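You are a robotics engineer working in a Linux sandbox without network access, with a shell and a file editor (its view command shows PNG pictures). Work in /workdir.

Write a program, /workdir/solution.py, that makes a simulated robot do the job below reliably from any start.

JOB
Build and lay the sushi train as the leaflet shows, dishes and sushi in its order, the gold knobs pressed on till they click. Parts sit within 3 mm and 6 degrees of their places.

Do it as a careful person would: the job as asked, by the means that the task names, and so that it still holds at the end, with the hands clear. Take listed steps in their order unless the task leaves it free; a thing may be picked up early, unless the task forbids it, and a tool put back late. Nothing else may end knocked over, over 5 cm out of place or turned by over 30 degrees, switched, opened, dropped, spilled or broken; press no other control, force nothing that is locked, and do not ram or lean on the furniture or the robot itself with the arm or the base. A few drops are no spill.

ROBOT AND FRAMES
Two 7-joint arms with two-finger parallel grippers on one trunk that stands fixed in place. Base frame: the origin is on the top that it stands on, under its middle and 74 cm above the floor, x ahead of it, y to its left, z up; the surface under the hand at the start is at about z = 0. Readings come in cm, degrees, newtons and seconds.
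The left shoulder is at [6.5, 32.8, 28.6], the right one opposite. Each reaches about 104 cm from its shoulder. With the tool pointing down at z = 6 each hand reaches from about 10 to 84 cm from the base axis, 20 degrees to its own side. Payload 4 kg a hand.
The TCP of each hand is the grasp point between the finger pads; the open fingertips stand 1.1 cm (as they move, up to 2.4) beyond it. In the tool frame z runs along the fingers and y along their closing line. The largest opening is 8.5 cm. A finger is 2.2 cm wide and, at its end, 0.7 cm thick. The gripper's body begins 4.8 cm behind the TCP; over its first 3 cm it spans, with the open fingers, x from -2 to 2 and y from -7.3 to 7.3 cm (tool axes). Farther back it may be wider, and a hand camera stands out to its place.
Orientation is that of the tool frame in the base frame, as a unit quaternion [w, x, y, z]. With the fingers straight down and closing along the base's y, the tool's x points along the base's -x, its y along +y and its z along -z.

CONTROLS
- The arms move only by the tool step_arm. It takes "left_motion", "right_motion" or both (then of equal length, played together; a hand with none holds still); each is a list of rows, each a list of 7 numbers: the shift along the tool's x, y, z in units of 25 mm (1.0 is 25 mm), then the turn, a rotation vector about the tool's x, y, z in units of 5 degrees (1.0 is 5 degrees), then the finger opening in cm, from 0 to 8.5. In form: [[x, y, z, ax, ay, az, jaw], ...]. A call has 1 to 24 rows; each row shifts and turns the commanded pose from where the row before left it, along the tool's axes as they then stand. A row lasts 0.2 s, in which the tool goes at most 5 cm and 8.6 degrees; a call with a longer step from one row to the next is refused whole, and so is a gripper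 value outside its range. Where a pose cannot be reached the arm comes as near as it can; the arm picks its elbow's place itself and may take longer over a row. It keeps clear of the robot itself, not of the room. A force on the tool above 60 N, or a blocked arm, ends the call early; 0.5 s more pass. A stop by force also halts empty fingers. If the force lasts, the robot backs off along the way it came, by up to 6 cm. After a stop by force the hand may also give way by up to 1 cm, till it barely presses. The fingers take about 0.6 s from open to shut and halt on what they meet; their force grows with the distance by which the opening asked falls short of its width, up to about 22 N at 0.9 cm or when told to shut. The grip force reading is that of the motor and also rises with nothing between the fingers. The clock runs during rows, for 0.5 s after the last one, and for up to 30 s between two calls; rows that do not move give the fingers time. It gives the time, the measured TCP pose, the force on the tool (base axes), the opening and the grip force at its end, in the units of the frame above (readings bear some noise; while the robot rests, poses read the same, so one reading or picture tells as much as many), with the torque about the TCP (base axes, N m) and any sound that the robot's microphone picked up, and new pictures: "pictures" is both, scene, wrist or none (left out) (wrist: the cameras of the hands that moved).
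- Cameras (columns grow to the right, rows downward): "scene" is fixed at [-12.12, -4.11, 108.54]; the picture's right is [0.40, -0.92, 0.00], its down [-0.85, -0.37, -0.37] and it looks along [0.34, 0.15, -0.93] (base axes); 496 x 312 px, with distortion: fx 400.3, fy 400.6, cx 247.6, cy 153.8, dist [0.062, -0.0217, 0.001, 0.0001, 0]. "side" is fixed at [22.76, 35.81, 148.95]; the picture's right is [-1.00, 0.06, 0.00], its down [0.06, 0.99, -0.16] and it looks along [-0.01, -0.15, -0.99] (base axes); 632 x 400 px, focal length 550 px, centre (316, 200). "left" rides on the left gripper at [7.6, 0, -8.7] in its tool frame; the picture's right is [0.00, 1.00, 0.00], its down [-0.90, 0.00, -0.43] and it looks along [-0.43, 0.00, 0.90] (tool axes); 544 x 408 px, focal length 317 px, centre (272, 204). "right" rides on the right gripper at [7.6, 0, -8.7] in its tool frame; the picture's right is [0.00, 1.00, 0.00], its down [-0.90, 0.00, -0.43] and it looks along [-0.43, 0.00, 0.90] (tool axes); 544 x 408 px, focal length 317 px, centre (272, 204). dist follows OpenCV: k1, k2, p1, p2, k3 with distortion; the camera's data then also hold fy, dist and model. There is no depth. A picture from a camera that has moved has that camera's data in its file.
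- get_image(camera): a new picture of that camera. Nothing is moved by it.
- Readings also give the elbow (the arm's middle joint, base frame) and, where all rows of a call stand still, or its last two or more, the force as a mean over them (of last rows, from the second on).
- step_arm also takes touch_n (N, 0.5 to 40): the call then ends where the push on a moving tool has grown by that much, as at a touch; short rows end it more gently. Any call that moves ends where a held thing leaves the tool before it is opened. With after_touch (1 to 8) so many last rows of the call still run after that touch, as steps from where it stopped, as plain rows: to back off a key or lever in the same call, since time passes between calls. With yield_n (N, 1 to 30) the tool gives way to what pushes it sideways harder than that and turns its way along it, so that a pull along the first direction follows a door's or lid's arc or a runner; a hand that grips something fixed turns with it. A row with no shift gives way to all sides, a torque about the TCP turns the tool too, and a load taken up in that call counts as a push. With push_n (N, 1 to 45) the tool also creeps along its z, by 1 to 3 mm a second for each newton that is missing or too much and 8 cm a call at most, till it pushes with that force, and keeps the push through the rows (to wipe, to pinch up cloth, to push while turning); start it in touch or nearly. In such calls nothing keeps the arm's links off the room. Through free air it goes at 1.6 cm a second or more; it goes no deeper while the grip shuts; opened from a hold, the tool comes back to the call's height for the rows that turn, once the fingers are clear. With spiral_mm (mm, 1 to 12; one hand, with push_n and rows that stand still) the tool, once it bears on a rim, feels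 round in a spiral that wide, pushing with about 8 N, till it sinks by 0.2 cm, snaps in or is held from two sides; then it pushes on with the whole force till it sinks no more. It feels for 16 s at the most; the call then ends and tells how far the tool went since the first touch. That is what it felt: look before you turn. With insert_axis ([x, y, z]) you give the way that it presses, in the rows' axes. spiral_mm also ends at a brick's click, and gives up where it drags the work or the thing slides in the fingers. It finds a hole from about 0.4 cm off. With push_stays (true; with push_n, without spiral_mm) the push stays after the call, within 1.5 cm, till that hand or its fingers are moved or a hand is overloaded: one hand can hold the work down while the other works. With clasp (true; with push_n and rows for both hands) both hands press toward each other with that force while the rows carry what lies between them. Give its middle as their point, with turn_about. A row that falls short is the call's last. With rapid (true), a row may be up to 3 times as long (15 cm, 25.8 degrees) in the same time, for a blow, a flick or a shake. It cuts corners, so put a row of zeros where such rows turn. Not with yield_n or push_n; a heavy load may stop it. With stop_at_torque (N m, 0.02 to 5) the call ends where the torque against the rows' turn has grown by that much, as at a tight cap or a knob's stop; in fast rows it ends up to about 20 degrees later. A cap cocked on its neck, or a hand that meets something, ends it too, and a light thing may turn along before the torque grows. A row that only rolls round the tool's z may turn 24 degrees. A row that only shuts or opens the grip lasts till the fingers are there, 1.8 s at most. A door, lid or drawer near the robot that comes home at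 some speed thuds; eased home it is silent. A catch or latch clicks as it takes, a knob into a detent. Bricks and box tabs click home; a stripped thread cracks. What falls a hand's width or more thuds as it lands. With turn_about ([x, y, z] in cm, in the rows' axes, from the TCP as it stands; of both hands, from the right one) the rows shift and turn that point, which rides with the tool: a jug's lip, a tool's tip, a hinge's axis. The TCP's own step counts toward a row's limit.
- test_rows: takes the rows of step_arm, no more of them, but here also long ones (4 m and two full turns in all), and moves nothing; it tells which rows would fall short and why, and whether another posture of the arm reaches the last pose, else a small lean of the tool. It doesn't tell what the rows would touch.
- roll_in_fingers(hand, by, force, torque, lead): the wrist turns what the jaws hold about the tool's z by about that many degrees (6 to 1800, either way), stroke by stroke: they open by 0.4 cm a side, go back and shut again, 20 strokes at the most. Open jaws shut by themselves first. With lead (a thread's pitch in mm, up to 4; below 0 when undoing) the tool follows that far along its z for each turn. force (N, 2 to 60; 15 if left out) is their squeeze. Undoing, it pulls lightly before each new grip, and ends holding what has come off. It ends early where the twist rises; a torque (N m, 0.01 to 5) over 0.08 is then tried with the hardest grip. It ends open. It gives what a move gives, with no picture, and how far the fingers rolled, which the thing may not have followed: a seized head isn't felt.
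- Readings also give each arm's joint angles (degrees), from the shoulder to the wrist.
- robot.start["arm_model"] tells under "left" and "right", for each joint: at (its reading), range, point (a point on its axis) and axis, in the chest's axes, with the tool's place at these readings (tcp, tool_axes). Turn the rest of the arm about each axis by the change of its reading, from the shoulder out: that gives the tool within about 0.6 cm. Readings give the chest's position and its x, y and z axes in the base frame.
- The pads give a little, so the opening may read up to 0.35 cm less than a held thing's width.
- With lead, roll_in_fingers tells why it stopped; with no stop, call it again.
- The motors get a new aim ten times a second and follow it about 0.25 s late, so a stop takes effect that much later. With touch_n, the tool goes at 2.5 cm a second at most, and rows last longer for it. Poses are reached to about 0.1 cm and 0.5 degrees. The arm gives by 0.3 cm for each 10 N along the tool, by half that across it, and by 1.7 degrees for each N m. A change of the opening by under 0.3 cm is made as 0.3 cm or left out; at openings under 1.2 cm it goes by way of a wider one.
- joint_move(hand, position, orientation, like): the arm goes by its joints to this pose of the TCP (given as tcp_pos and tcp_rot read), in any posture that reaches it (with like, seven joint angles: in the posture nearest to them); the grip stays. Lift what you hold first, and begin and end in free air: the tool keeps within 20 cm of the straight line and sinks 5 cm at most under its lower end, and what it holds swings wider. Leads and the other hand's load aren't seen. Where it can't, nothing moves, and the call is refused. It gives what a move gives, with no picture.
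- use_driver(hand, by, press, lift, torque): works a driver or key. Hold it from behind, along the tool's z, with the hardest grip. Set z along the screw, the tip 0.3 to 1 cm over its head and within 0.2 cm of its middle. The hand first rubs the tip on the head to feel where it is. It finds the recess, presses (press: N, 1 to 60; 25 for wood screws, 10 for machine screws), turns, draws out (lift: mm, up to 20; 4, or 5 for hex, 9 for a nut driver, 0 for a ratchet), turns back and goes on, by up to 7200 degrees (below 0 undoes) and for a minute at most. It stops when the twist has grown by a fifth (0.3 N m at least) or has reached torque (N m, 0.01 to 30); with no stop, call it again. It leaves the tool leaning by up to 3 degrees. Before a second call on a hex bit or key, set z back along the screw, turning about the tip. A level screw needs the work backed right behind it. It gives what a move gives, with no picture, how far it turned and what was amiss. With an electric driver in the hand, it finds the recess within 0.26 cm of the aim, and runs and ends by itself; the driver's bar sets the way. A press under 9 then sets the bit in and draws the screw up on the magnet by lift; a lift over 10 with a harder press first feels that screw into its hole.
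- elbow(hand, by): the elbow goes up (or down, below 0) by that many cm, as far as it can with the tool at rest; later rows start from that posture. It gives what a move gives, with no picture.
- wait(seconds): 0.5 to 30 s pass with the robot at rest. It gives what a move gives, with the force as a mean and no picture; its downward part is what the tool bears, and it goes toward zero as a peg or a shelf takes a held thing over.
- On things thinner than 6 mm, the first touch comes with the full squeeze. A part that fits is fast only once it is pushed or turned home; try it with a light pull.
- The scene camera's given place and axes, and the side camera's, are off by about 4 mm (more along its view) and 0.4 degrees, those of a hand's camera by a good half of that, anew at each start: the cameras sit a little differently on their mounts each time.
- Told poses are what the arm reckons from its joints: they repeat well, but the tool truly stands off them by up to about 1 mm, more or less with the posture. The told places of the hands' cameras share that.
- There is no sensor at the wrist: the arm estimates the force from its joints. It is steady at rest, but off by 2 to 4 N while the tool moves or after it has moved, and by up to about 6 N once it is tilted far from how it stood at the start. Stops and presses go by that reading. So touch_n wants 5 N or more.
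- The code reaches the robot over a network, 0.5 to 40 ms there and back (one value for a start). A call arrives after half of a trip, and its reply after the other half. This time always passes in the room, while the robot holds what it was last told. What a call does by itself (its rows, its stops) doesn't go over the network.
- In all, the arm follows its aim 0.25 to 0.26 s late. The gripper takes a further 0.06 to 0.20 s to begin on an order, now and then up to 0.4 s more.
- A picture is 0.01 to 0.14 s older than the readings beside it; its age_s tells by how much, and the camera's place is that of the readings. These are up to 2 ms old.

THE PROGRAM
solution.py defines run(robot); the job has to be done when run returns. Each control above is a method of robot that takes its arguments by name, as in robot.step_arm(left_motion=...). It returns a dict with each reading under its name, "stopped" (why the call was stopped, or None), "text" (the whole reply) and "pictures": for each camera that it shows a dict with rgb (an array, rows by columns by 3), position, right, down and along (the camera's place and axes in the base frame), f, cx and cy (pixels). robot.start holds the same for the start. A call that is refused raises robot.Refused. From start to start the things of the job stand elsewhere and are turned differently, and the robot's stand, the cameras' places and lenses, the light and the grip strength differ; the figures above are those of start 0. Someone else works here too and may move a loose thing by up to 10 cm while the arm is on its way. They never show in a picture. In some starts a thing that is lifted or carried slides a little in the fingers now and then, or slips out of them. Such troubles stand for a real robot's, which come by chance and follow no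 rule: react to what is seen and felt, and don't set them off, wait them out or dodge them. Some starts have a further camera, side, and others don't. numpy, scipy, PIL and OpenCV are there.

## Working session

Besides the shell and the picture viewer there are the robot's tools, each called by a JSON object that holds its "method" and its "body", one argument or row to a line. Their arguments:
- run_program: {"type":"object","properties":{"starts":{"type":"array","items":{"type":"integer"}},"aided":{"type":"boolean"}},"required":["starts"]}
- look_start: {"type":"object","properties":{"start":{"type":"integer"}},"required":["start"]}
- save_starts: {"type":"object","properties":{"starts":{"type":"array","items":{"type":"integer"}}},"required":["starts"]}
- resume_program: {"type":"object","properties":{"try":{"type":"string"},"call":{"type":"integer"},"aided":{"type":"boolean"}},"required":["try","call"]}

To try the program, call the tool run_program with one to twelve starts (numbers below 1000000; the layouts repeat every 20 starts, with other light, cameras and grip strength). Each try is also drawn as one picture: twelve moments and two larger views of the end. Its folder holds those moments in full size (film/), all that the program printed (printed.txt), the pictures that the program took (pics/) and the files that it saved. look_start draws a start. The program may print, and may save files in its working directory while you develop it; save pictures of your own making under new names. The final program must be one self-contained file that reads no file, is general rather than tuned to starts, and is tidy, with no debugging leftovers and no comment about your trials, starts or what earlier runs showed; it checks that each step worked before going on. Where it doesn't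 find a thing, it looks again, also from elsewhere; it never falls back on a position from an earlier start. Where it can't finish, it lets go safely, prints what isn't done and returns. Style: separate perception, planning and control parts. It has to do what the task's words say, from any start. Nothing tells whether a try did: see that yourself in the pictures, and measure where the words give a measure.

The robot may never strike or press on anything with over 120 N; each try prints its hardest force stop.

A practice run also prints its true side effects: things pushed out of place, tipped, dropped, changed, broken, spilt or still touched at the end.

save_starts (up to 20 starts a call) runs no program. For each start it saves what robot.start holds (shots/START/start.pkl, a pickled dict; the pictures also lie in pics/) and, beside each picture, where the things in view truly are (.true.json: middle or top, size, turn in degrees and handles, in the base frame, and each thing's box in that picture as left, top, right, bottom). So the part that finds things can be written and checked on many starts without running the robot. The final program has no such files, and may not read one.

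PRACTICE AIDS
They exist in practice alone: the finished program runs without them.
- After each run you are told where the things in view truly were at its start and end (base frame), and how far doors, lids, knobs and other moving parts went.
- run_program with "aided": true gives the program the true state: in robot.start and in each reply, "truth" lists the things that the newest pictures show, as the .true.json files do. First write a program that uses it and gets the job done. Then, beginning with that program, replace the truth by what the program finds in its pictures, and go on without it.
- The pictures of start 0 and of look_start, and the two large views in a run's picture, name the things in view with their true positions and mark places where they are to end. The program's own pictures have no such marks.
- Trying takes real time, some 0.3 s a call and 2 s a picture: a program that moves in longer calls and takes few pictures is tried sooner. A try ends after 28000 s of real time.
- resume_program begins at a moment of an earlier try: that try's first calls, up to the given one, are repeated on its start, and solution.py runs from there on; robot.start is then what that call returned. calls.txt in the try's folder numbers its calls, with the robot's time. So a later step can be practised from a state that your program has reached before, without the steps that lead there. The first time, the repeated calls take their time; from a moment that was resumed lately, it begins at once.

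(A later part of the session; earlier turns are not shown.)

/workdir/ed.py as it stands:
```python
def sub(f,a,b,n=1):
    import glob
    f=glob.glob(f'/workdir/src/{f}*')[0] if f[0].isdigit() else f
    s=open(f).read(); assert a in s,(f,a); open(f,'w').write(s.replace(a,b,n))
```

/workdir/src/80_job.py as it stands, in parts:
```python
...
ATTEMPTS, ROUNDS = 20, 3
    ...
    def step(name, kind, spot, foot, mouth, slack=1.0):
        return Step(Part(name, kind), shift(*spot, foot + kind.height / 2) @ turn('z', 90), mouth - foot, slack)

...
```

```bash
cd /workdir && cat src/50_finding.py src/52_contours.py; cat t60.py
```

```text
# ======================================================================================
# Perception: finding the parts
# ======================================================================================

Match = namedtuple('Match', 'part pose quality merit area claim')
Match.__doc__ = """quality: near 1 where all that is seen of a part looks like it, below 0 where it is not there;
merit: the evidence summed over its pixels, less a share for an unlikely pose; area: the number of those pixels;
claim: like merit, but with all pixels weighing the same, so that different parts can be compared."""

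FAINT, FOUND, CLEAR = 0.1, 0.2, 0.38
RANDOM = np.random.default_rng(0)
FLAT, LEANING = np.array([1, 1, 0, 0, 0, 1.0]), np.array([1, 1, 0, 1, 1, 1.0])


def merit(match):
    return match.merit


def strength(match):
    return match.claim * np.sqrt(max(match.quality, 0))


class Judge:
    """Scores poses of one part, near a given place, against what some sights show."""

    def __init__(self, part, sights, scene, centre, slack=2.0):
        self.part, self.scene, self.windows = part, scene, []
        space = solid_corners(box(shift(*centre), *[part.radius + slack] * 2, min(part.radius, 5.5) + 1))
        for sight in sights:
            window = sight.view.window(space)
            if window and sight.view.depth_of(centre) < 45:
                maps, depths = sight.evidence(part.surfaces, scene.others(part), window)
                maps = np.pad([cv2.GaussianBlur(values, (0, 0), 1.0) for values in maps], ((0, 0), (1, 1), (1, 1)))
                corner = np.array([window[1].start, window[0].start])
                self.windows.append((sight.view, corner - 1, maps, np.pad(depths + 0.15, 1)))

    def scores(self, poses, skin):
        scores, areas = np.zeros((2, len(poses)))
        for view, corner, maps, depths in self.windows:
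            to_camera = inverse(view.camera) @ poses
            facing = np.float32(origin(inverse(to_camera))) @ skin.facets.T - (skin.facets * skin.points).sum(1)
            front = facing.max(0) > 0
            to_camera = np.float32(to_camera[:, :3])
            x, y, z = np.moveaxis(to_camera[..., :3] @ skin.points[front].T + to_camera[..., 3:], 1, 0)
            scale = np.float32(view.focal) / np.maximum(z, 1)
            columns, rows = (np.clip(across * scale + np.float32(middle), 0, size - 1).astype(np.int32)
                             for across, middle, size in zip((x, y), view.centre - corner, depths.shape[::-1]))
            cells = rows * depths.shape[1] + columns
            pixels = np.maximum(facing[:, front], 0) * skin.weights[front] * scale ** 3 * (z < depths.take(cells))
            scores += (pixels * maps.take(cells + skin.surfaces[front] * depths.size)).sum(1) / view.focal
            areas += pixels.sum(1) / view.focal
        points = apply(poses, self.part.hull[::2])
        sunken = (self.scene.level(points, 0.55 if skin is self.part.rough else 0.25) > points[..., 2] + 0.3).mean(1)
        return scores / SURE - 2 * sunken * areas, areas

    def match(self, pose):
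        skin = self.part.fine
        (score,), (area,) = self.scores(pose[None], skin)
        (plain_score,), (plain_area,) = self.scores(pose[None], skin._replace(weights=np.ones_like(skin.weights)))
        tilt, steepest = tilt_of(pose), 85 if self.part.kind.name == 'dish' else 110
        oddness = 0.03 * (tilt > 1) + 0.05 * (tilt > steepest)
        if not self.rests_flat(pose):
            oddness += 0.15 if self.slant(pose) < min(17, 33 / self.part.radius) else 0.03
        elif self.scene.level(origin(pose), -0.3) < apply(pose, self.part.hull)[:, 2].min() - 1:
            oddness += 0.15
        return Match(self.part, pose, quality=score / (area + 120), merit=score - oddness * area, area=area,
                     claim=plain_score - oddness * plain_area)

    def slant(self, pose):
        """By how much the pose(s) differ from a way to rest on something level."""
        rests = spin(self.part.kind.rests)
        if self.part.kind.period:
            return np.degrees(np.arccos(np.minimum(np.abs(pose[..., 2, :3] @ rests[:, 2, :3].T).max(-1), 1)))
        return np.abs(tilt_of(pose)[..., None] - tilt_of(rests)).min(-1)

    def rests_flat(self, pose):
        return self.slant(pose) < 0.01

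    def settled(self, poses):
        """The poses let down onto what lies beneath them."""
        points = apply(poses, self.part.hull)
        return raised(poses, (self.scene.level(points, 0.1) - points[..., 2]).max(-1))

    def refine(self, pose, spread, skin, rounds=7, settle=False, axes=shift(), stiffness=0.0):
        """The best match near a pose, by the cross-entropy method.

        spread: how far to search in shifts along, and turns about, the axes; stiffness: the share of the
        best possible score that a change by the whole spread costs.
        """
        spread, axes = np.array(spread, float), moved_to(axes, 0)

        def posed(changes):
            changes = changes * spread
            turned = axes @ spin(changes[:, 3:]) @ axes.T @ moved_to(pose, 0)
            poses = moved_to(turned, origin(pose) + apply(axes, changes[:, :3]))
            return self.settled(poses) if settle else poses

        mean, covariance = np.zeros(6), np.eye(6)
        for _ in range(rounds):
            noise = RANDOM.normal(size=(12 + 4 * np.count_nonzero(spread), 6)) @ np.linalg.cholesky(covariance).T
            changes = (mean + np.vstack([noise, -noise])) * (spread != 0)
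            scores, areas = self.scores(posed(changes), skin)
            costs = stiffness * areas.max() * (changes ** 2).sum(1) - scores
            best = changes[np.argsort(costs)[:len(changes) // 5]]
            covariance = 0.3 * covariance + 0.7 * (best - mean).T @ (best - mean) / len(best) + 1e-6 * np.eye(6)
            mean = best.mean(0)
        return self.match(posed(mean[None])[0])

    def spread(self, reach, angle):
        return np.array([reach] * 3 + [angle * min(1, 3 / self.part.radius)] * 3)

    def grown_from(self, poses, tries=2):
        """The matches that grow from the best of these resting poses; beside an edge the part may also lean."""
        scores = self.scores(poses, self.part.rough)[0]
        starts = [np.where(group, scores, -np.inf).argmax() for group in (tilt_of(poses) < 1, self.rests_flat(poses))]
        for _ in range(tries):
            starts.append(scores.argmax())
            differences = np.abs(poses - poses[starts[-1]])
            scores[(differences[:, :3, 2].max(1) < 0.7) & (differences[:, :3, 3].max(1) < 1.2)] = -np.inf
        matches = [self.refine(poses[k], self.spread(0.4, 15) * FLAT, self.part.rough, 5) for k in set(starts)]
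        match = max(matches, key=merit)
        if self.scene.near_step(self.part, match.pose) and match.quality > -0.3:
            matches.append(self.leaning(match.pose))
        return matches

    def leaning(self, pose):
        """The best match near a pose if the part may be tilted; a dish can come to rest at any tilt."""
        turns = moved_to(pose, 0)[None]
        if self.part.kind.name == 'dish':
            tilt, heading = np.array(list(product(range(0, 81, 16), range(0, 360, 30)))).T
            turns = turn('z', heading) @ turn('y', tilt)
        elif self.part.radius > 3:
            slopes = np.outer((-7, 0, 7), np.cross(EZ, pose[:3, 0 if self.part.kind is SIGN else 2]))
            turns = spin(slopes) @ turns
        places = origin(pose) + np.vstack([np.zeros(3), circle(0.6, 0, 6)])
        poses = self.settled(np.concatenate([moved_to(turns, place) for place in places]))
        scores, matches = self.scores(poses, self.part.rough)[0], []
        for _ in range(3):
            start = poses[scores.argmax()]
            matches.append(self.refine(start, self.spread(0.3, 12) * LEANING, self.part.rough, settle=True))
            scores -= 1e6 * (poses[:, :3, 2] @ start[:3, 2] > 0.85) * np.exp(-distance(poses, start) / 4)
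        return max(matches, key=merit)

    def polished(self, pose):
        """The exact match near a pose that is about right."""
        if self.rests_flat(pose):
            return self.refine(pose, self.spread(0.12, 5) * FLAT, self.part.fine, 6)
        return self.refine(pose, self.spread(0.1, 4), self.part.fine, 8, stiffness=0.002)

    def tracked(self, pose):
        """The exact match of a part whose tilt is known."""
        free = [1, 1, not self.rests_flat(pose), 0, 0, self.part.kind.period > 0 or tilt_of(pose) > 1]
        return self.refine(pose, self.spread(0.14, 4) * free, self.part.fine, 7, stiffness=0.001)


def levelled(kind, pose):
    """The same pose of a part, but with a round one turned about its axis so that its y is level."""
    if kind.period:
        return pose
    tilt = tilt_of(pose)
    axis = -pose[:3, 2] if kind.flips and tilt > 135 else pose[:3, 2]
    heading = heading_of(axis) if tilt % 180 > 1e-3 else 0.0
    return moved_to(turn('z', heading) @ turn('y', np.degrees(np.arccos(np.clip(axis[2], -1, 1)))), origin(pose))


def resting_poses(part, scene, view, pixel, mark):
    """The ways in which a part may rest, so that a point of it shows at a pixel; a long one may slope over an edge."""
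    headings = np.arange(0, 360, 20 if part.radius < 3 else 4)
    found = []
    for rest, slope in product(part.kind.rests, (0,) if part.radius < 3 else (0, -8, 8)):
        turns = turn('z', headings if part.kind.period or np.linalg.norm(rest) % 180 else headings[:1])
        turns = turns @ turn('y', slope) @ spin(rest)
        offsets, drop = apply(turns, mark), apply(turns[0], part.hull)[:, 2].min()
        for level in (0.0, BOARD_TOP, DECK_TOP, BELT_TOP):
            poses = moved_to(turns, view.on_level(pixel, level - drop + offsets[:, 2]) - offsets)
            if slope:
                low, high = scene.level(apply(poses, np.outer((1, -1), spin(rest)[0, :3]) * slope * part.radius / 9)).T
                found.append(poses[(low == level) & (high > level)])
            else:
                borne = (scene.level(origin(poses)[:, None] + circle(0.7, 0, 8)) == level).any(1)
                found.append(poses[borne & (scene.level(origin(poses), 0.6) <= level)])
    return np.concatenate(found)


def sightings(part, sights, scene, near=None):
    """Sets of resting poses, one for each spot of the sights where one of the part's marks may be seen."""
    frame, half, count = (scene.board, SEARCH_HALF, 8) if near is None else (shift(*near), part.radius + 3, 3)
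    found = []
    for mark, paint, size in part.kind.marks:
        spots, kept = [], []
        for sight in sights:
            (values,), _ = sight.evidence([paint], scene.others(part))
            width = int(size * sight.view.focal / (sight.view.camera[2, 3] - 2)) | 1
            values = cv2.GaussianBlur(cv2.blur(values, (width, width)), (0, 0), 1 + width / 6)
            peaks = (values == cv2.dilate(values, np.ones((width + 8,) * 2))) & (values > 0.1 * SURE)
            pixels = np.argwhere(peaks)[:, ::-1] + 0.5
            spots += [(value, sight.view, pixel) for pixel, value in zip(pixels, values[peaks])]
        for _, view, pixel in sorted(spots, key=lambda spot: -spot[0]):
            place = view.on_level(pixel, 2.5)
            if (len(kept) < count and (np.abs(apply(inverse(frame), place)[:2]) < half).all()
                    and all(np.linalg.norm(place - earlier) > 1.5 for earlier in kept)):
                kept.append(place)
                found.append(resting_poses(part, scene, view, pixel, mark))
    return [poses for poses in found if len(poses)]


def overlap(match, other):
    """Whether two matches take up the same space."""
    if distance(match.pose, other.pose) > match.part.radius + other.part.radius:
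        return False
    points = apply(other.pose, other.part.rough.points)
    return clearance(placed(match.pose, match.part.kind.solids), points, 0.0, 1.0) < 0.3


def candidates(part, sights, scene, near=None):
    """Matches for a part, near a point or anywhere in the sights; posts are looked for in their holders first."""
    matches = []
    for x, y in HOLDERS if part.kind is POST else ():
        pose = scene.board @ shift(x, y, BOARD_TOP + POST.height / 2)
        if all(distance(pose, other.pose) > 1 for other in scene.others(part)):
            match = Judge(part, sights, scene, origin(pose)).refine(pose, FLAT * 0.15, part.rough, 4)
            matches.append(match._replace(quality=match.quality + 0.1))
    if not any(match.quality > FOUND for match in matches):
        for poses in sightings(part, sights, scene, near):
            places = origin(poses)
            centre = (places.min(0) + places.max(0)) / 2
            judge = Judge(part, sights, scene, centre, 1.5 + np.abs(places - centre).max())
            matches.append(max(judge.grown_from(poses), key=merit))
    doubts = [sum(distance(match.pose, pose) < 2 for pose in part.ruled_out) for match in matches]
    return [match._replace(quality=match.quality * 0.6 ** doubt) for match, doubt in zip(matches, doubts)
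            if match.quality > FAINT and match.claim > 0.06 * match.area
            and clearance(scene.room() + TRUNK + MOUNTS, apply(match.pose, part.hull)) > -0.5]


def best_choice(matches):
    """The strongest set of matches in which no part occurs twice and no two share a spot."""
    clashes = [np.isin(np.arange(len(matches)), (i, j)) for i, j in combinations(range(len(matches)), 2)
               if matches[i].part is matches[j].part or overlap(matches[i], matches[j])]
    if not clashes:
        return matches
    choice = milp([-strength(match) for match in matches], constraints=(clashes, 0, 1), integrality=1, bounds=(0, 1))
    return [match for match, chosen in zip(matches, choice.x) if chosen > 0.5]


def find_parts(parts, sights, scene, least):
    """Give poses to the parts that the sights show.

    Each round is helped by the clear finds before it. Flask and roll, which look alike, are left to the last.
    """
    for bar in (0.55, 0.45, least):
        matches = [match for part in parts if part.pose is None for match in candidates(part, sights, scene)]
        for match in best_choice([match for match in matches if match.quality > min(least, FOUND)]):
            if match.quality > bar and (bar == least or match.part.kind not in (FLASK, ROLL)):
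                accept(match, False)


def accept(match, inspected):
    part = match.part
    part.pose, part.quality, part.inspected = levelled(part.kind, match.pose), match.quality, inspected


def rivals_of(match, sights, scene):
    """Matches of other parts for the same spot that are clearer than those for wherever else they were seen."""
    for part in scene.parts:
        if not part.done and part.kind is not match.part.kind:
            for found in candidates(part, sights, scene, origin(match.pose)):
                clearer = part.pose is None or (distance(part.pose, found.pose) > 1.5 and found.quality > part.quality)
                if clearer and found.quality > FOUND and overlap(match, found):
                    yield found


def inspect_part(part, sights, scene):
    """The exact match of a part at about the place where it is believed to be, however it may lie there."""
    judge, view = Judge(part, sights, scene, origin(part.pose), 3.0), sights[-1].view
    groups = [resting_poses(part, scene, view, view.project(origin(part.pose)), np.zeros(3))]
    groups += sightings(part, sights, scene, origin(part.pose)) if part.radius > 3 else []
    groups = [poses[distance(poses, part.pose) < 3] for poses in groups]
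    matches = sorted((match for poses in groups if len(poses) for match in judge.grown_from(poses, 3)), key=merit)
    return max(map(judge.polished, [part.pose] + [match.pose for match in matches[-4:]]), key=merit)
# ======================================================================================
# Perception: contours of parts
# ======================================================================================

Tracing = namedtuple('Tracing', 'pose fit')
Tracing.__doc__ = """fit: how well a part's contour lies on a picture's edges; about 0.4 where it is, 0.1 elsewhere."""


def contour(part, eye):
    """Short pieces (n x 2 x 3) of the edges that a part shows to an eye, all in its own frame.

    These are its silhouette, its sharp bends, the borders of its paints and the rings drawn on its flat faces.
    """
    edges, previous = [], None
    for lower, upper, paint in part.kind.lofts:
        if len(lower) > 2:
            ahead, above = np.roll(lower, -1, 0), np.roll(upper, -1, 0)
            normals = unit(np.cross(above - lower, upper - ahead))
            front = ((eye - lower) * normals).sum(1) > 0
            edges.append(np.stack([lower, upper], 1)[front != np.roll(front, 1)])
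            if previous and previous[0] is lower:
                bends = (normals * previous[2]).sum(1)
                sharp = (bends < 0.7) | (bends > 0.9999) | (paint != previous[1])
                edges.append(np.stack([lower, ahead], 1)[(front != previous[3]) | (front & sharp)])
            previous = upper, paint, normals, front
        elif paint == 'ink card':
            edges.append(np.stack([lower, upper])[np.tile(lower[0, 2] * eye[2] > 0, 2)])
    lines = [np.linspace(*edge, 2 + int(np.linalg.norm(edge[1] - edge[0]) / 0.15)) for edge in np.concatenate(edges)]
    return np.concatenate([np.stack([line[:-1], line[1:]], 1) for line in lines])


def edge_field(view):
    """For each pixel, the direction of its edge as a vector of twice its angle; a clear edge has a length near 1."""
    across, down = (cv2.Sobel(np.sqrt(view.image), -1, *way, scale=1 / 8) for way in ((1, 0), (0, 1)))
    field = np.dstack([(down ** 2 - across ** 2).sum(-1), -2 * (across * down).sum(-1)])
    strength = np.sqrt((across ** 2 + down ** 2).sum(-1))
    nearby = cv2.dilate(strength, np.ones((5, 5)))
    return field / (nearby ** 2 + 0.012 ** 2)[..., None]


def trace(part, pose, view, scene, reach=0.6):
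    """Lay the contour of a part on a view's edges, by sliding and turning it a little on the level."""
    taller = [solid for other in scene.others(part) for solid in other.solids()
              if other.pose[2, 3] + other.kind.height / 2 > pose[2, 3] + part.kind.height / 2 + 0.5]
    plain = np.float32(~(view.hidden() | grown(view.depths(taller) < view.depth_of(origin(pose)), 2)))
    pieces = contour(part, apply(inverse(pose), origin(view.camera)))
    starts, ends = (view.project(apply(pose, pieces[:, k])) for k in (0, 1))
    lengths, angles = np.linalg.norm(ends - starts, axis=1), 2 * np.radians(heading_of(ends - starts))
    weights = lengths * (sample(plain, (starts + ends) / 2) > 0.99)
    ways = np.c_[np.cos(angles), np.sin(angles)] * weights[:, None] / max(weights.sum() + 10, 0.4 * lengths.sum())
    field, steps = edge_field(view) * plain[..., None], np.linspace(-reach, reach, 19)
    twists = np.linspace(-15, 15, 7) * reach / part.radius ** 0.5 if part.kind.period else np.zeros(1)
    x, y, twist = np.array(list(product(steps, steps, twists))).T
    for scale in (1, 0.15):
        poses = moved_to(turn('z', scale * twist) @ pose, origin(shift(scale * x, scale * y) @ pose))
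        fits = (sample(field, view.project(apply(poses, pieces.mean(1)))) * ways).sum((1, 2))
        pose = poses[fits.argmax()]
    return Tracing(pose, fits.max())


def sinking(before, after, points, pixels, deepest):
    """By how much the edges that one view shows at some pixels have sunk in another; 0 unless that is clear.

    points: where what the pixels show would be for the second view, had it not sunk.
    """
    drops = np.arange(-0.6, deepest, 0.05)
    first = sample(edge_field(before), pixels)
    second = sample(edge_field(after) * ~after.hidden()[..., None], after.project(points - drops[:, None, None] * EZ))
    agreement = (first * second).sum((1, 2)) / np.sqrt((first ** 2).sum() * (second ** 2).sum((1, 2)) + 1)
    best = drops[(agreement - 0.05 * (np.abs(drops) > 0.08)).argmax()]
    return best if abs(best) > 0.18 else 0.0
from t21 import *
L=read('036_start123'); sc=scene(L[66]); part=sc.steps['sign'].part; part.pose=None
SS=[S.Sight(view(p),p['gains'][p['hand']],sc) for p in L[62:67]]
T=[S.shift(38,-3.7,7.0)@S.turn('z',h)@S.turn('x',r) for h in (90,-90) for r in (90,-90)]
I=[]
for s in SS:
    J=S.Judge(part,[s],sc,S.origin(T[0])); m=max(map(J.polished,T),key=S.merit); print('true q %.2f merit %.0f area %.0f claim %.0f'%m[2:],S.origin(m.pose).round(2),'trace %.2f'%S.trace(part,m.pose,s.view,sc).fit)
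    maps,_=s.evidence(['card','black ink card','red'],sc.others(part)); I+=[bgr(s.view),np.uint8((np.dstack(maps)+3)/6*255)]
for sub in (SS[-1:],SS):
    t=time.time()
    for poses in S.sightings(part,sub,sc):
        places=S.origin(poses); c=(places.min(0)+places.max(0))/2
        m=max(S.Judge(part,sub,sc,c,1.5+np.abs(places-c).max()).grown_from(poses),key=S.merit)
        if m.quality>-.1: print('   ',S.origin(m.pose).round(1),round(S.tilt_of(m.pose)),'q %.2f merit %.0f area %.0f claim %.0f'%m[2:],'trace %.2f'%S.trace(part,m.pose,sub[-1].view,sc).fit)
    print(time.time()-t)
mont(I[:4]+I[-2:],2,.8)
```

```bash
cd /workdir && python3 - <<'E'
from ed import sub
sub('80','''ATTEMPTS, ROUNDS = 20, 3
''','''ATTEMPTS, SECONDS_PER_STEP, ROUNDS = 20, 900, 3
''')
sub('80','''    """Work at a step until it is seen to be done, or the attempts are used up."""
    part, near, dead_ends = step.part, None, 0
    for _ in range(ATTEMPTS):
        if part.done:
            return
''','''    """Work at a step until it is seen to be done, or the attempts or the time are used up."""
    part, near, dead_ends, begun = step.part, None, 0, worker.arms.clock()
    for _ in range(ATTEMPTS):
        if part.done or worker.arms.clock() > begun + SECONDS_PER_STEP:
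            break
''')
sub('70','''    def tool(self, hand):
''','''    def clock(self):
        return self.reply['clock']

    def tool(self, hand):
''')
E
grep -n "clock" fake.py x/log.py | head; cat src/35_part_model.py; cat src/30_site_model.py
```

```text
fake.py:62:    return f"{n} cpu{time.time()-t:.0f} clock{m.r['clock']:.0f} "+' '.join(odd)+'\n   '+buf.getvalue()[-400:].replace('the sushi train is built and laid\n','').replace('\n',' | ')
x/log.py:6:        print(f"{W[0].arms.reply['clock']:6.1f}", *a, file=f)
x/log.py:25:    p.update(tag=stack(), hand=hand, tool=shot.tool, solids=[tuple(s) for s in shot.solids], width=r[hand + '_grip_width'], truth=r.get('truth'), clock=r['clock'],
x/log.py:48:    with open('swings.txt', 'a') as f: _print(s.reply['clock'], stance.hand, *s.joints(stance.hand), *stance.joints.round(1), file=f)
x/log.py:49:    SW[1] = (s.reply['clock'] + time.process_time() - SW[0], s.joints(stance.hand))
x/log.py:51:    d = np.abs(s.joints(stance.hand) - SW[1][1]).max(); e = s.reply['clock'] - SW[1][0] - .71 - .05 * d
# ======================================================================================
# Models: the parts. A part's frame lies at its middle, z up, x along its length.
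# ======================================================================================

Skin = namedtuple('Skin', 'points facets surfaces weights')
Skin.__doc__ = """Points on a part's hull; of each the outward area vector, the number of its surface and its weight."""
Grip = namedtuple('Grip', 'frame width azimuths depths')
Grip.__doc__ = """A point between the pads, the turns about its z at which the pads may close along its y,
and how far it may lie behind the fingertips."""
Kind = namedtuple('Kind', 'name height lofts solids grips squeeze period flips rests marks')
Kind.__doc__ = """squeeze: by how much the jaws are asked to fall short of its width (0: it is soft); period: the turn
about z that leaves it the same (0: any); flips: either end may be up; rests: the ways in which it can lie;
marks: the place, paint and size of spots by which it is noticed."""

ROUND = circle(1, 0, 24)[:, :2]
OBLONG = np.array([(1, -0.8), (1, 0.8), (0.9, 1), (-0.9, 1), (-1, 0.8), (-1, -0.8), (-0.9, -1), (0.9, -1)])
ALL_ROUND = tuple(range(0, 360, 15))
EMPHASIS = {'cap white': 3, 'cap rice white': 1.7, 'ink card': 2, 'black ink card': 1.5}
UPRIGHT, ON_SIDE, ON_END, UPSIDE_DOWN = (0, 0, 0), (90, 0, 0), (0, 90, 0), (180, 0, 0)


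def loft(section, rows, place=shift()):
    """Rings of a section, from rows of size (or two half sizes), height and the paint up to that ring."""
    rings = [apply(place, np.c_[section * size, np.full(len(section), height)]) for size, height, _ in rows]
    return tuple((lower, upper, row[2]) for lower, upper, row in zip(rings, rings[1:], rows[1:]))


def upright_solid(radius, height):
    return [cylinder(0, 0, radius, -height / 2, height / 2)]


def tube_loft(outer, inner, half, paint, bore, place=shift()):
    return loft(ROUND, [(0, -half, None), (inner, -half, bore), (outer, -half, paint), (outer, half, paint),
                        (inner, half, paint), (0, half, bore)], place)


def sign_lofts():
    """Both tubes, and the panel as patches: its edges and on either face the card, the word and the fish."""
    def patch(place, left, right, low, high, paint):
        return (*(apply(place, [(left, 0, z), (right, 0, z)]) for z in (low, high)), paint)
    lofts = [band for x in (-POST_Y, POST_Y) for band in tube_loft(0.8, 0.57, 2.3, 'card table', 'ink card', shift(x))]
    for half_turn in (0, 180):
        face = turn('z', half_turn) @ shift(0, -0.25)
        lofts += [patch(face, -7, 7, low, high, 'card') for low, high in ((-2.3, -1), (1, 2.3))]
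        lofts += [patch(face, left, right, -1, 1, paint) for left, right, paint in (
            (-7, -6.1, 'card'), (-6.1, 2.1, 'black ink card'), (2.1, 3.2, 'card'), (3.2, 5.2, 'red'),
            (5.2, 6.35, 'red card'), (6.35, 7, 'card'))]
        lofts.append(patch(turn('x', half_turn + 90) @ shift(0, -2.3), -7, 7, -0.25, 0.25, 'ink card'))
    return tuple(lofts)


def dish_kind(paint):
    rows = [(0, -0.65, None), (1.08, -0.65, paint), (1.79, -0.1, paint), (1.8, 0.63, paint), (1.58, 0.63, paint),
            (0, 0.63, paint)]
    return Kind('dish', 1.3, loft(ROUND, rows), upright_solid(1.8, 1.3),
                [Grip(shift(z=0.25), 3.57, ALL_ROUND, (0.5, 0.25, 0.9))], 0.6, 0, False, (UPRIGHT, UPSIDE_DOWN),
                [((0, 0, 0), paint, 1.8)])


def nigiri_kind(paint):
    rows = [(0, -0.8, None), ((0.98, 0.54), -0.8, 'rice'), ((1.13, 0.63), 0.4, 'rice'), ((1.14, 0.63), 0.78, paint),
            (0, 0.78, paint)]
    return Kind('nigiri', 1.6, loft(OBLONG, rows), [box(shift(), 1.15, 0.65, 0.8)],
                [Grip(shift(z=0.5), 1.26, (0, 180), (0.35, 0.15)), Grip(shift(z=0.5), 2.29, (90, 270), (0.35, 0.15))],
                0.32, 180, False, (UPRIGHT, ON_SIDE, ON_END, UPSIDE_DOWN),
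                [((0, 0, 0.5), paint, 0.7), ((0, 0, -0.2), 'rice', 0.8)])


FLASK = Kind('flask', 3.6,
             loft(ROUND, [(0, -1.8, None), (0.93, -1.8, 'soy'), (0.99, -1.55, 'soy'), (0.99, -0.15, 'soy'),
                          (0.6, 0.92, 'soy'), (0.62, 1.8, 'cap rice white'), (0, 1.8, 'cap white')]),
             upright_solid(1.0, 3.6), [Grip(shift(z=-0.4), 1.97, ALL_ROUND, (0.6, 0.3))],
             0.6, 0, False, (UPRIGHT, ON_SIDE, (101, 0, 0)),
             [((0, 0, 1.4), 'cap', 0.7), ((0, 0, -0.5), 'soy', 1.0)])
POST = Kind('post', 10.8,
            loft(ROUND, [(0, -5.4, None), (0.5, -5.4, 'ink'), (0.5, -2.8, 'ink'), (0.5, 5.25, 'wood'),
                         (0.38, 5.4, 'wood'), (0, 5.4, 'wood')]),
            upright_solid(0.5, 10.8), [Grip(shift(z=2.0), 1.0, ALL_ROUND, (1.6, 0.8, 0.3))],
            1.0, 0, False, (UPRIGHT, ON_END), [((0, 0, 5), 'wood', 0.7), ((0, 0, -3.5), 'ink', 0.6)])
SLEEVE = Kind('sleeve', 3.0, tube_loft(0.89, 0.56, 1.5, 'red', 'red ink'), upright_solid(0.9, 3.0),
              [Grip(shift(z=0.7), 1.77, ALL_ROUND, (0.6, 0.3))], 0.6, 0, True, (UPRIGHT, ON_SIDE),
              [((0, 0, 0), 'red', 1.4)])
SIGN = Kind('sign', 4.6, sign_lofts(),
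            [box(shift(), 7.0, 0.3, 2.3)] + [cylinder(x, 0, 0.8, -2.3, 2.3) for x in (-POST_Y, POST_Y)],
            [Grip(shift(z=0.7), 0.49, (0, 180), (1.4,))], 0.49, 180, False, (UPRIGHT, ON_SIDE),
            [((POST_Y, 0, 2.3), 'ink', 0.7), ((-4.2, 0, 0), 'red', 1.0), ((4, 0, 2.3), 'card', 0.5)])
KNOB = Kind('knob', 2.2,
            loft(ROUND, [(0, -1.1, None), (0.52, -1.1, 'gold ink'), (0.72, -1.1, 'gold'), (1.0, -0.52, 'gold'),
                         (1.0, 0.1, 'gold'), (0.84, 0.65, 'gold'), (0.55, 0.98, 'gold'), (0, 1.1, 'gold')]),
            upright_solid(1.0, 2.2), [Grip(shift(z=-0.15), 1.99, ALL_ROUND, (0.6, 0.3))],
            1.0, 0, False, (UPRIGHT, ON_SIDE), [((0, 0, 0), 'gold', 1.4)])
ROLL = Kind('roll', 1.5,
            loft(ROUND, [(0, -0.75, None), (0.86, -0.75, 'nori'), (0.86, 0.77, 'nori'), (0.79, 0.77, 'nori rice'),
                         (0.26, 0.77, 'rice'), (0, 0.77, 'rice cucumber')]),
            upright_solid(0.9, 1.5), [Grip(shift(z=0.4), 1.7, ALL_ROUND, (0.35, 0.15))],
            0, 0, False, (UPRIGHT, ON_SIDE, UPSIDE_DOWN), [((0, 0, 0.7), 'rice', 1.0), ((0, 0, 0), 'nori', 0.9)])


def skin_of(kind, surfaces, spacing):
    """Points spread evenly over a part, about that far apart; on a large part they are sparser."""
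    bands = []
    for lower, upper, paint in kind.lofts:
        if len(lower) > 2:
            lower, upper = np.vstack([lower, lower[:1]]), np.vstack([upper, upper[:1]])
        facets = np.cross(upper[1:] - lower[:-1], upper[:-1] - lower[1:]) / 2
        bands.append((lower, upper, paint, np.linalg.norm(facets, axis=1)))
    total, pieces = sum(areas.sum() for *_, areas in bands), []
    for lower, upper, paint, areas in bands:
        number = max(int(areas.sum() / spacing ** 2 * min(1, 80 / total)), 5)
        steps = np.arange(number) + 0.5
        around = np.interp(steps / number * areas.sum(), np.r_[0, areas.cumsum()], np.arange(len(areas) + 1))
        k, part, rise = around.astype(int), (around % 1)[:, None], (steps * 0.618034 % 1)[:, None]
        left, right = (lower[k + n] + rise * (upper[k + n] - lower[k + n]) for n in (0, 1))
        upward = (1 - part) * (upper[k] - lower[k]) + part * (upper[k + 1] - lower[k + 1])
        facets = np.cross(right - left, upward)
        facets *= areas.sum() / np.linalg.norm(facets, axis=1).sum()
        pieces.append((left + part * (right - left), facets, np.full(number, surfaces.index(paint))))
    points, facets, numbers = map(np.concatenate, zip(*pieces))
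    weights = np.float32([EMPHASIS.get(paint, 1) for paint in surfaces])
    return Skin(np.float32(points), np.float32(facets), np.int32(numbers), weights[numbers])


class Part:
    """One part of the kit and what is known about it."""

    def __init__(self, name, kind, pose=None):
        self.name, self.kind, self.pose = name, kind, pose
        self.inspected = self.dragged = self.done = False
        self.quality, self.ruled_out = 0.0, []
        self.is_food, self.regrips = kind.name in ('nigiri', 'roll'), 0
        self.surfaces = sorted({paints for *_, paints in kind.lofts})
        self.paints = ' '.join(sorted(set(' '.join(self.surfaces).split())))
        self.rough, self.fine = (skin_of(kind, self.surfaces, spacing) for spacing in (0.3, 0.1))
        rings = [ring[::1 + len(ring) // 24] for *rings, _ in kind.lofts for ring in rings]
        rods = [np.linspace(low, high, int(np.linalg.norm(high - low) * 1.5) + 2) for lower, upper, _ in kind.lofts
                for low, high in (lower[:2], *zip(lower[::6], upper[::6])) if np.linalg.norm(high - low) > 2]
        self.hull = np.unique(np.vstack(rings + rods).round(2), axis=0)
        self.radius = np.linalg.norm(self.hull, axis=1).max()

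    def solids(self):
        return [] if self.pose is None else placed(self.pose, self.kind.solids)


class Scene:
    """Where things are believed to be."""

    def __init__(self):
        self.board = self.base = self.leaflet = None
        self.parts = []

    def room(self):
        return placed(self.board, WALLS) + [leaflet_solid(self.leaflet)]

    def ground(self):
        return placed(self.board, [TABLE, BOARD])

    def fixtures(self):
        return placed(self.board, BOARD_FITTINGS) + placed(self.base, BASE_SOLIDS)

    def others(self, without=None):
        return [part for part in self.parts if part is not without and part.pose is not None]

    def things(self, without=None):
        return self.fixtures() + [solid for part in self.others(without) for solid in part.solids()]

    def level(self, points, margin=0.0):
        """The height of what a part would rest on at these points; margin shrinks the board and the base."""
        on_board = (np.abs((points - origin(self.board)) @ self.board[:3, :2]) < BOARD_HALF - margin).all(-1)
        local = np.abs((points - origin(self.base)) @ self.base[:3, :2])
        radius = np.hypot(local[..., 0], np.maximum(local[..., 1] - BASE_HALF_LENGTH, 0))
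        return np.select([np.abs(radius - BELT_RADIUS) < 1.6 - margin, radius < BASE_RADIUS - margin, on_board],
                         [BELT_TOP, DECK_TOP, BOARD_TOP], 0.0)

    def near_step(self, part, pose):
        """Whether a part in this pose could be leaning on the edge of something."""
        points = apply(pose, part.hull)
        return np.ptp(self.level((points[:, None] + circle(0.5, 0, 4)).reshape(-1, 3))) > 0
# ======================================================================================
# Models: the work place (in the frame of the green board) and the belt base (in its own)
# ======================================================================================

BOARD_HALF, BOARD_TOP = np.array([15.0, 39.0]), 1.7
SEARCH_HALF = np.array([29.0, 52.0])
BASE_RADIUS, BASE_HALF_LENGTH = 7.4, 7.5
DECK_TOP, BELT_TOP, SEAT_TOP, SOCKET_TOP = 5.7, 6.22, 6.5, 7.5
BELT_RADIUS, POST_Y = 5.2, 7.8
SLATS, SLAT_PHASE = 62, 0.005
HOLDERS = ((3.0, 28.3), (3.0, 34.5))
PEGS = ((-3.6, 28.3), (-3.6, 34.5), (10.5, 19.8), (10.5, 35.3))
SEATS = ((0.0, 12.7), (-5.2, 6.0), (-5.2, 0.0), (-5.2, -6.0), (0.0, -12.7))
LEAFLET_SIZE, LEAFLET_SLOPE = (29.7, 42.0), 60.0

TABLE = box(shift(0, 0, -5), 100, 150, 5)
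BOARD = box(shift(0, 0, BOARD_TOP / 2), *BOARD_HALF, BOARD_TOP / 2)
LABEL = box(shift(-13.5, 31, BOARD_TOP), 1.3, 6.1, 0.01)
WALLS = [box(shift(0, -79, 50), 100, 10, 100), box(shift(52, 0, 50), 10, 150, 100),
         box(shift(36, 0, 109.5), 30, 150, 50)]
BOARD_FITTINGS = ([cylinder(x, y, 1.05, BOARD_TOP, 3.6) for x, y in HOLDERS]
                  + [cylinder(x, y, 0.45, BOARD_TOP, 3.1) for x, y in PEGS]
                  + [box(shift(0, y, 2.7), 2.5, 0.55, 1) for y in (-15.5, 15.5)]
                  + [box(shift(x, 0, 2.7), 0.55, 2.5, 1) for x in (-8, 8)])
BASE_SOLIDS = ([cylinder(0, 0, BASE_RADIUS, BOARD_TOP, DECK_TOP, BASE_HALF_LENGTH)]
               + [box(shift(x, 0, 5.95), 1.65, 11.5, 0.28) for x in (-BELT_RADIUS, BELT_RADIUS)]
               + [box(shift(0, y, 5.95), 4.5, 2.0, 0.28) for y in (-12.4, 12.4)]
               + [cylinder(0, y, 1.0, DECK_TOP, SOCKET_TOP) for y in (-POST_Y, POST_Y)]
               + [cylinder(x, y, 1.6, BELT_TOP, SEAT_TOP) for x, y in SEATS]
               + [cylinder(0, 0, 1.42, DECK_TOP, 6.1)])


def leaflet_solid(foot):
    """The leaflet and its stand, from the pose of the middle of its lower edge."""
    height, width = LEAFLET_SIZE
    return box(foot @ turn('y', -LEAFLET_SLOPE) @ shift(height / 2, 0, -5), height / 2, width / 2, 5)
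```

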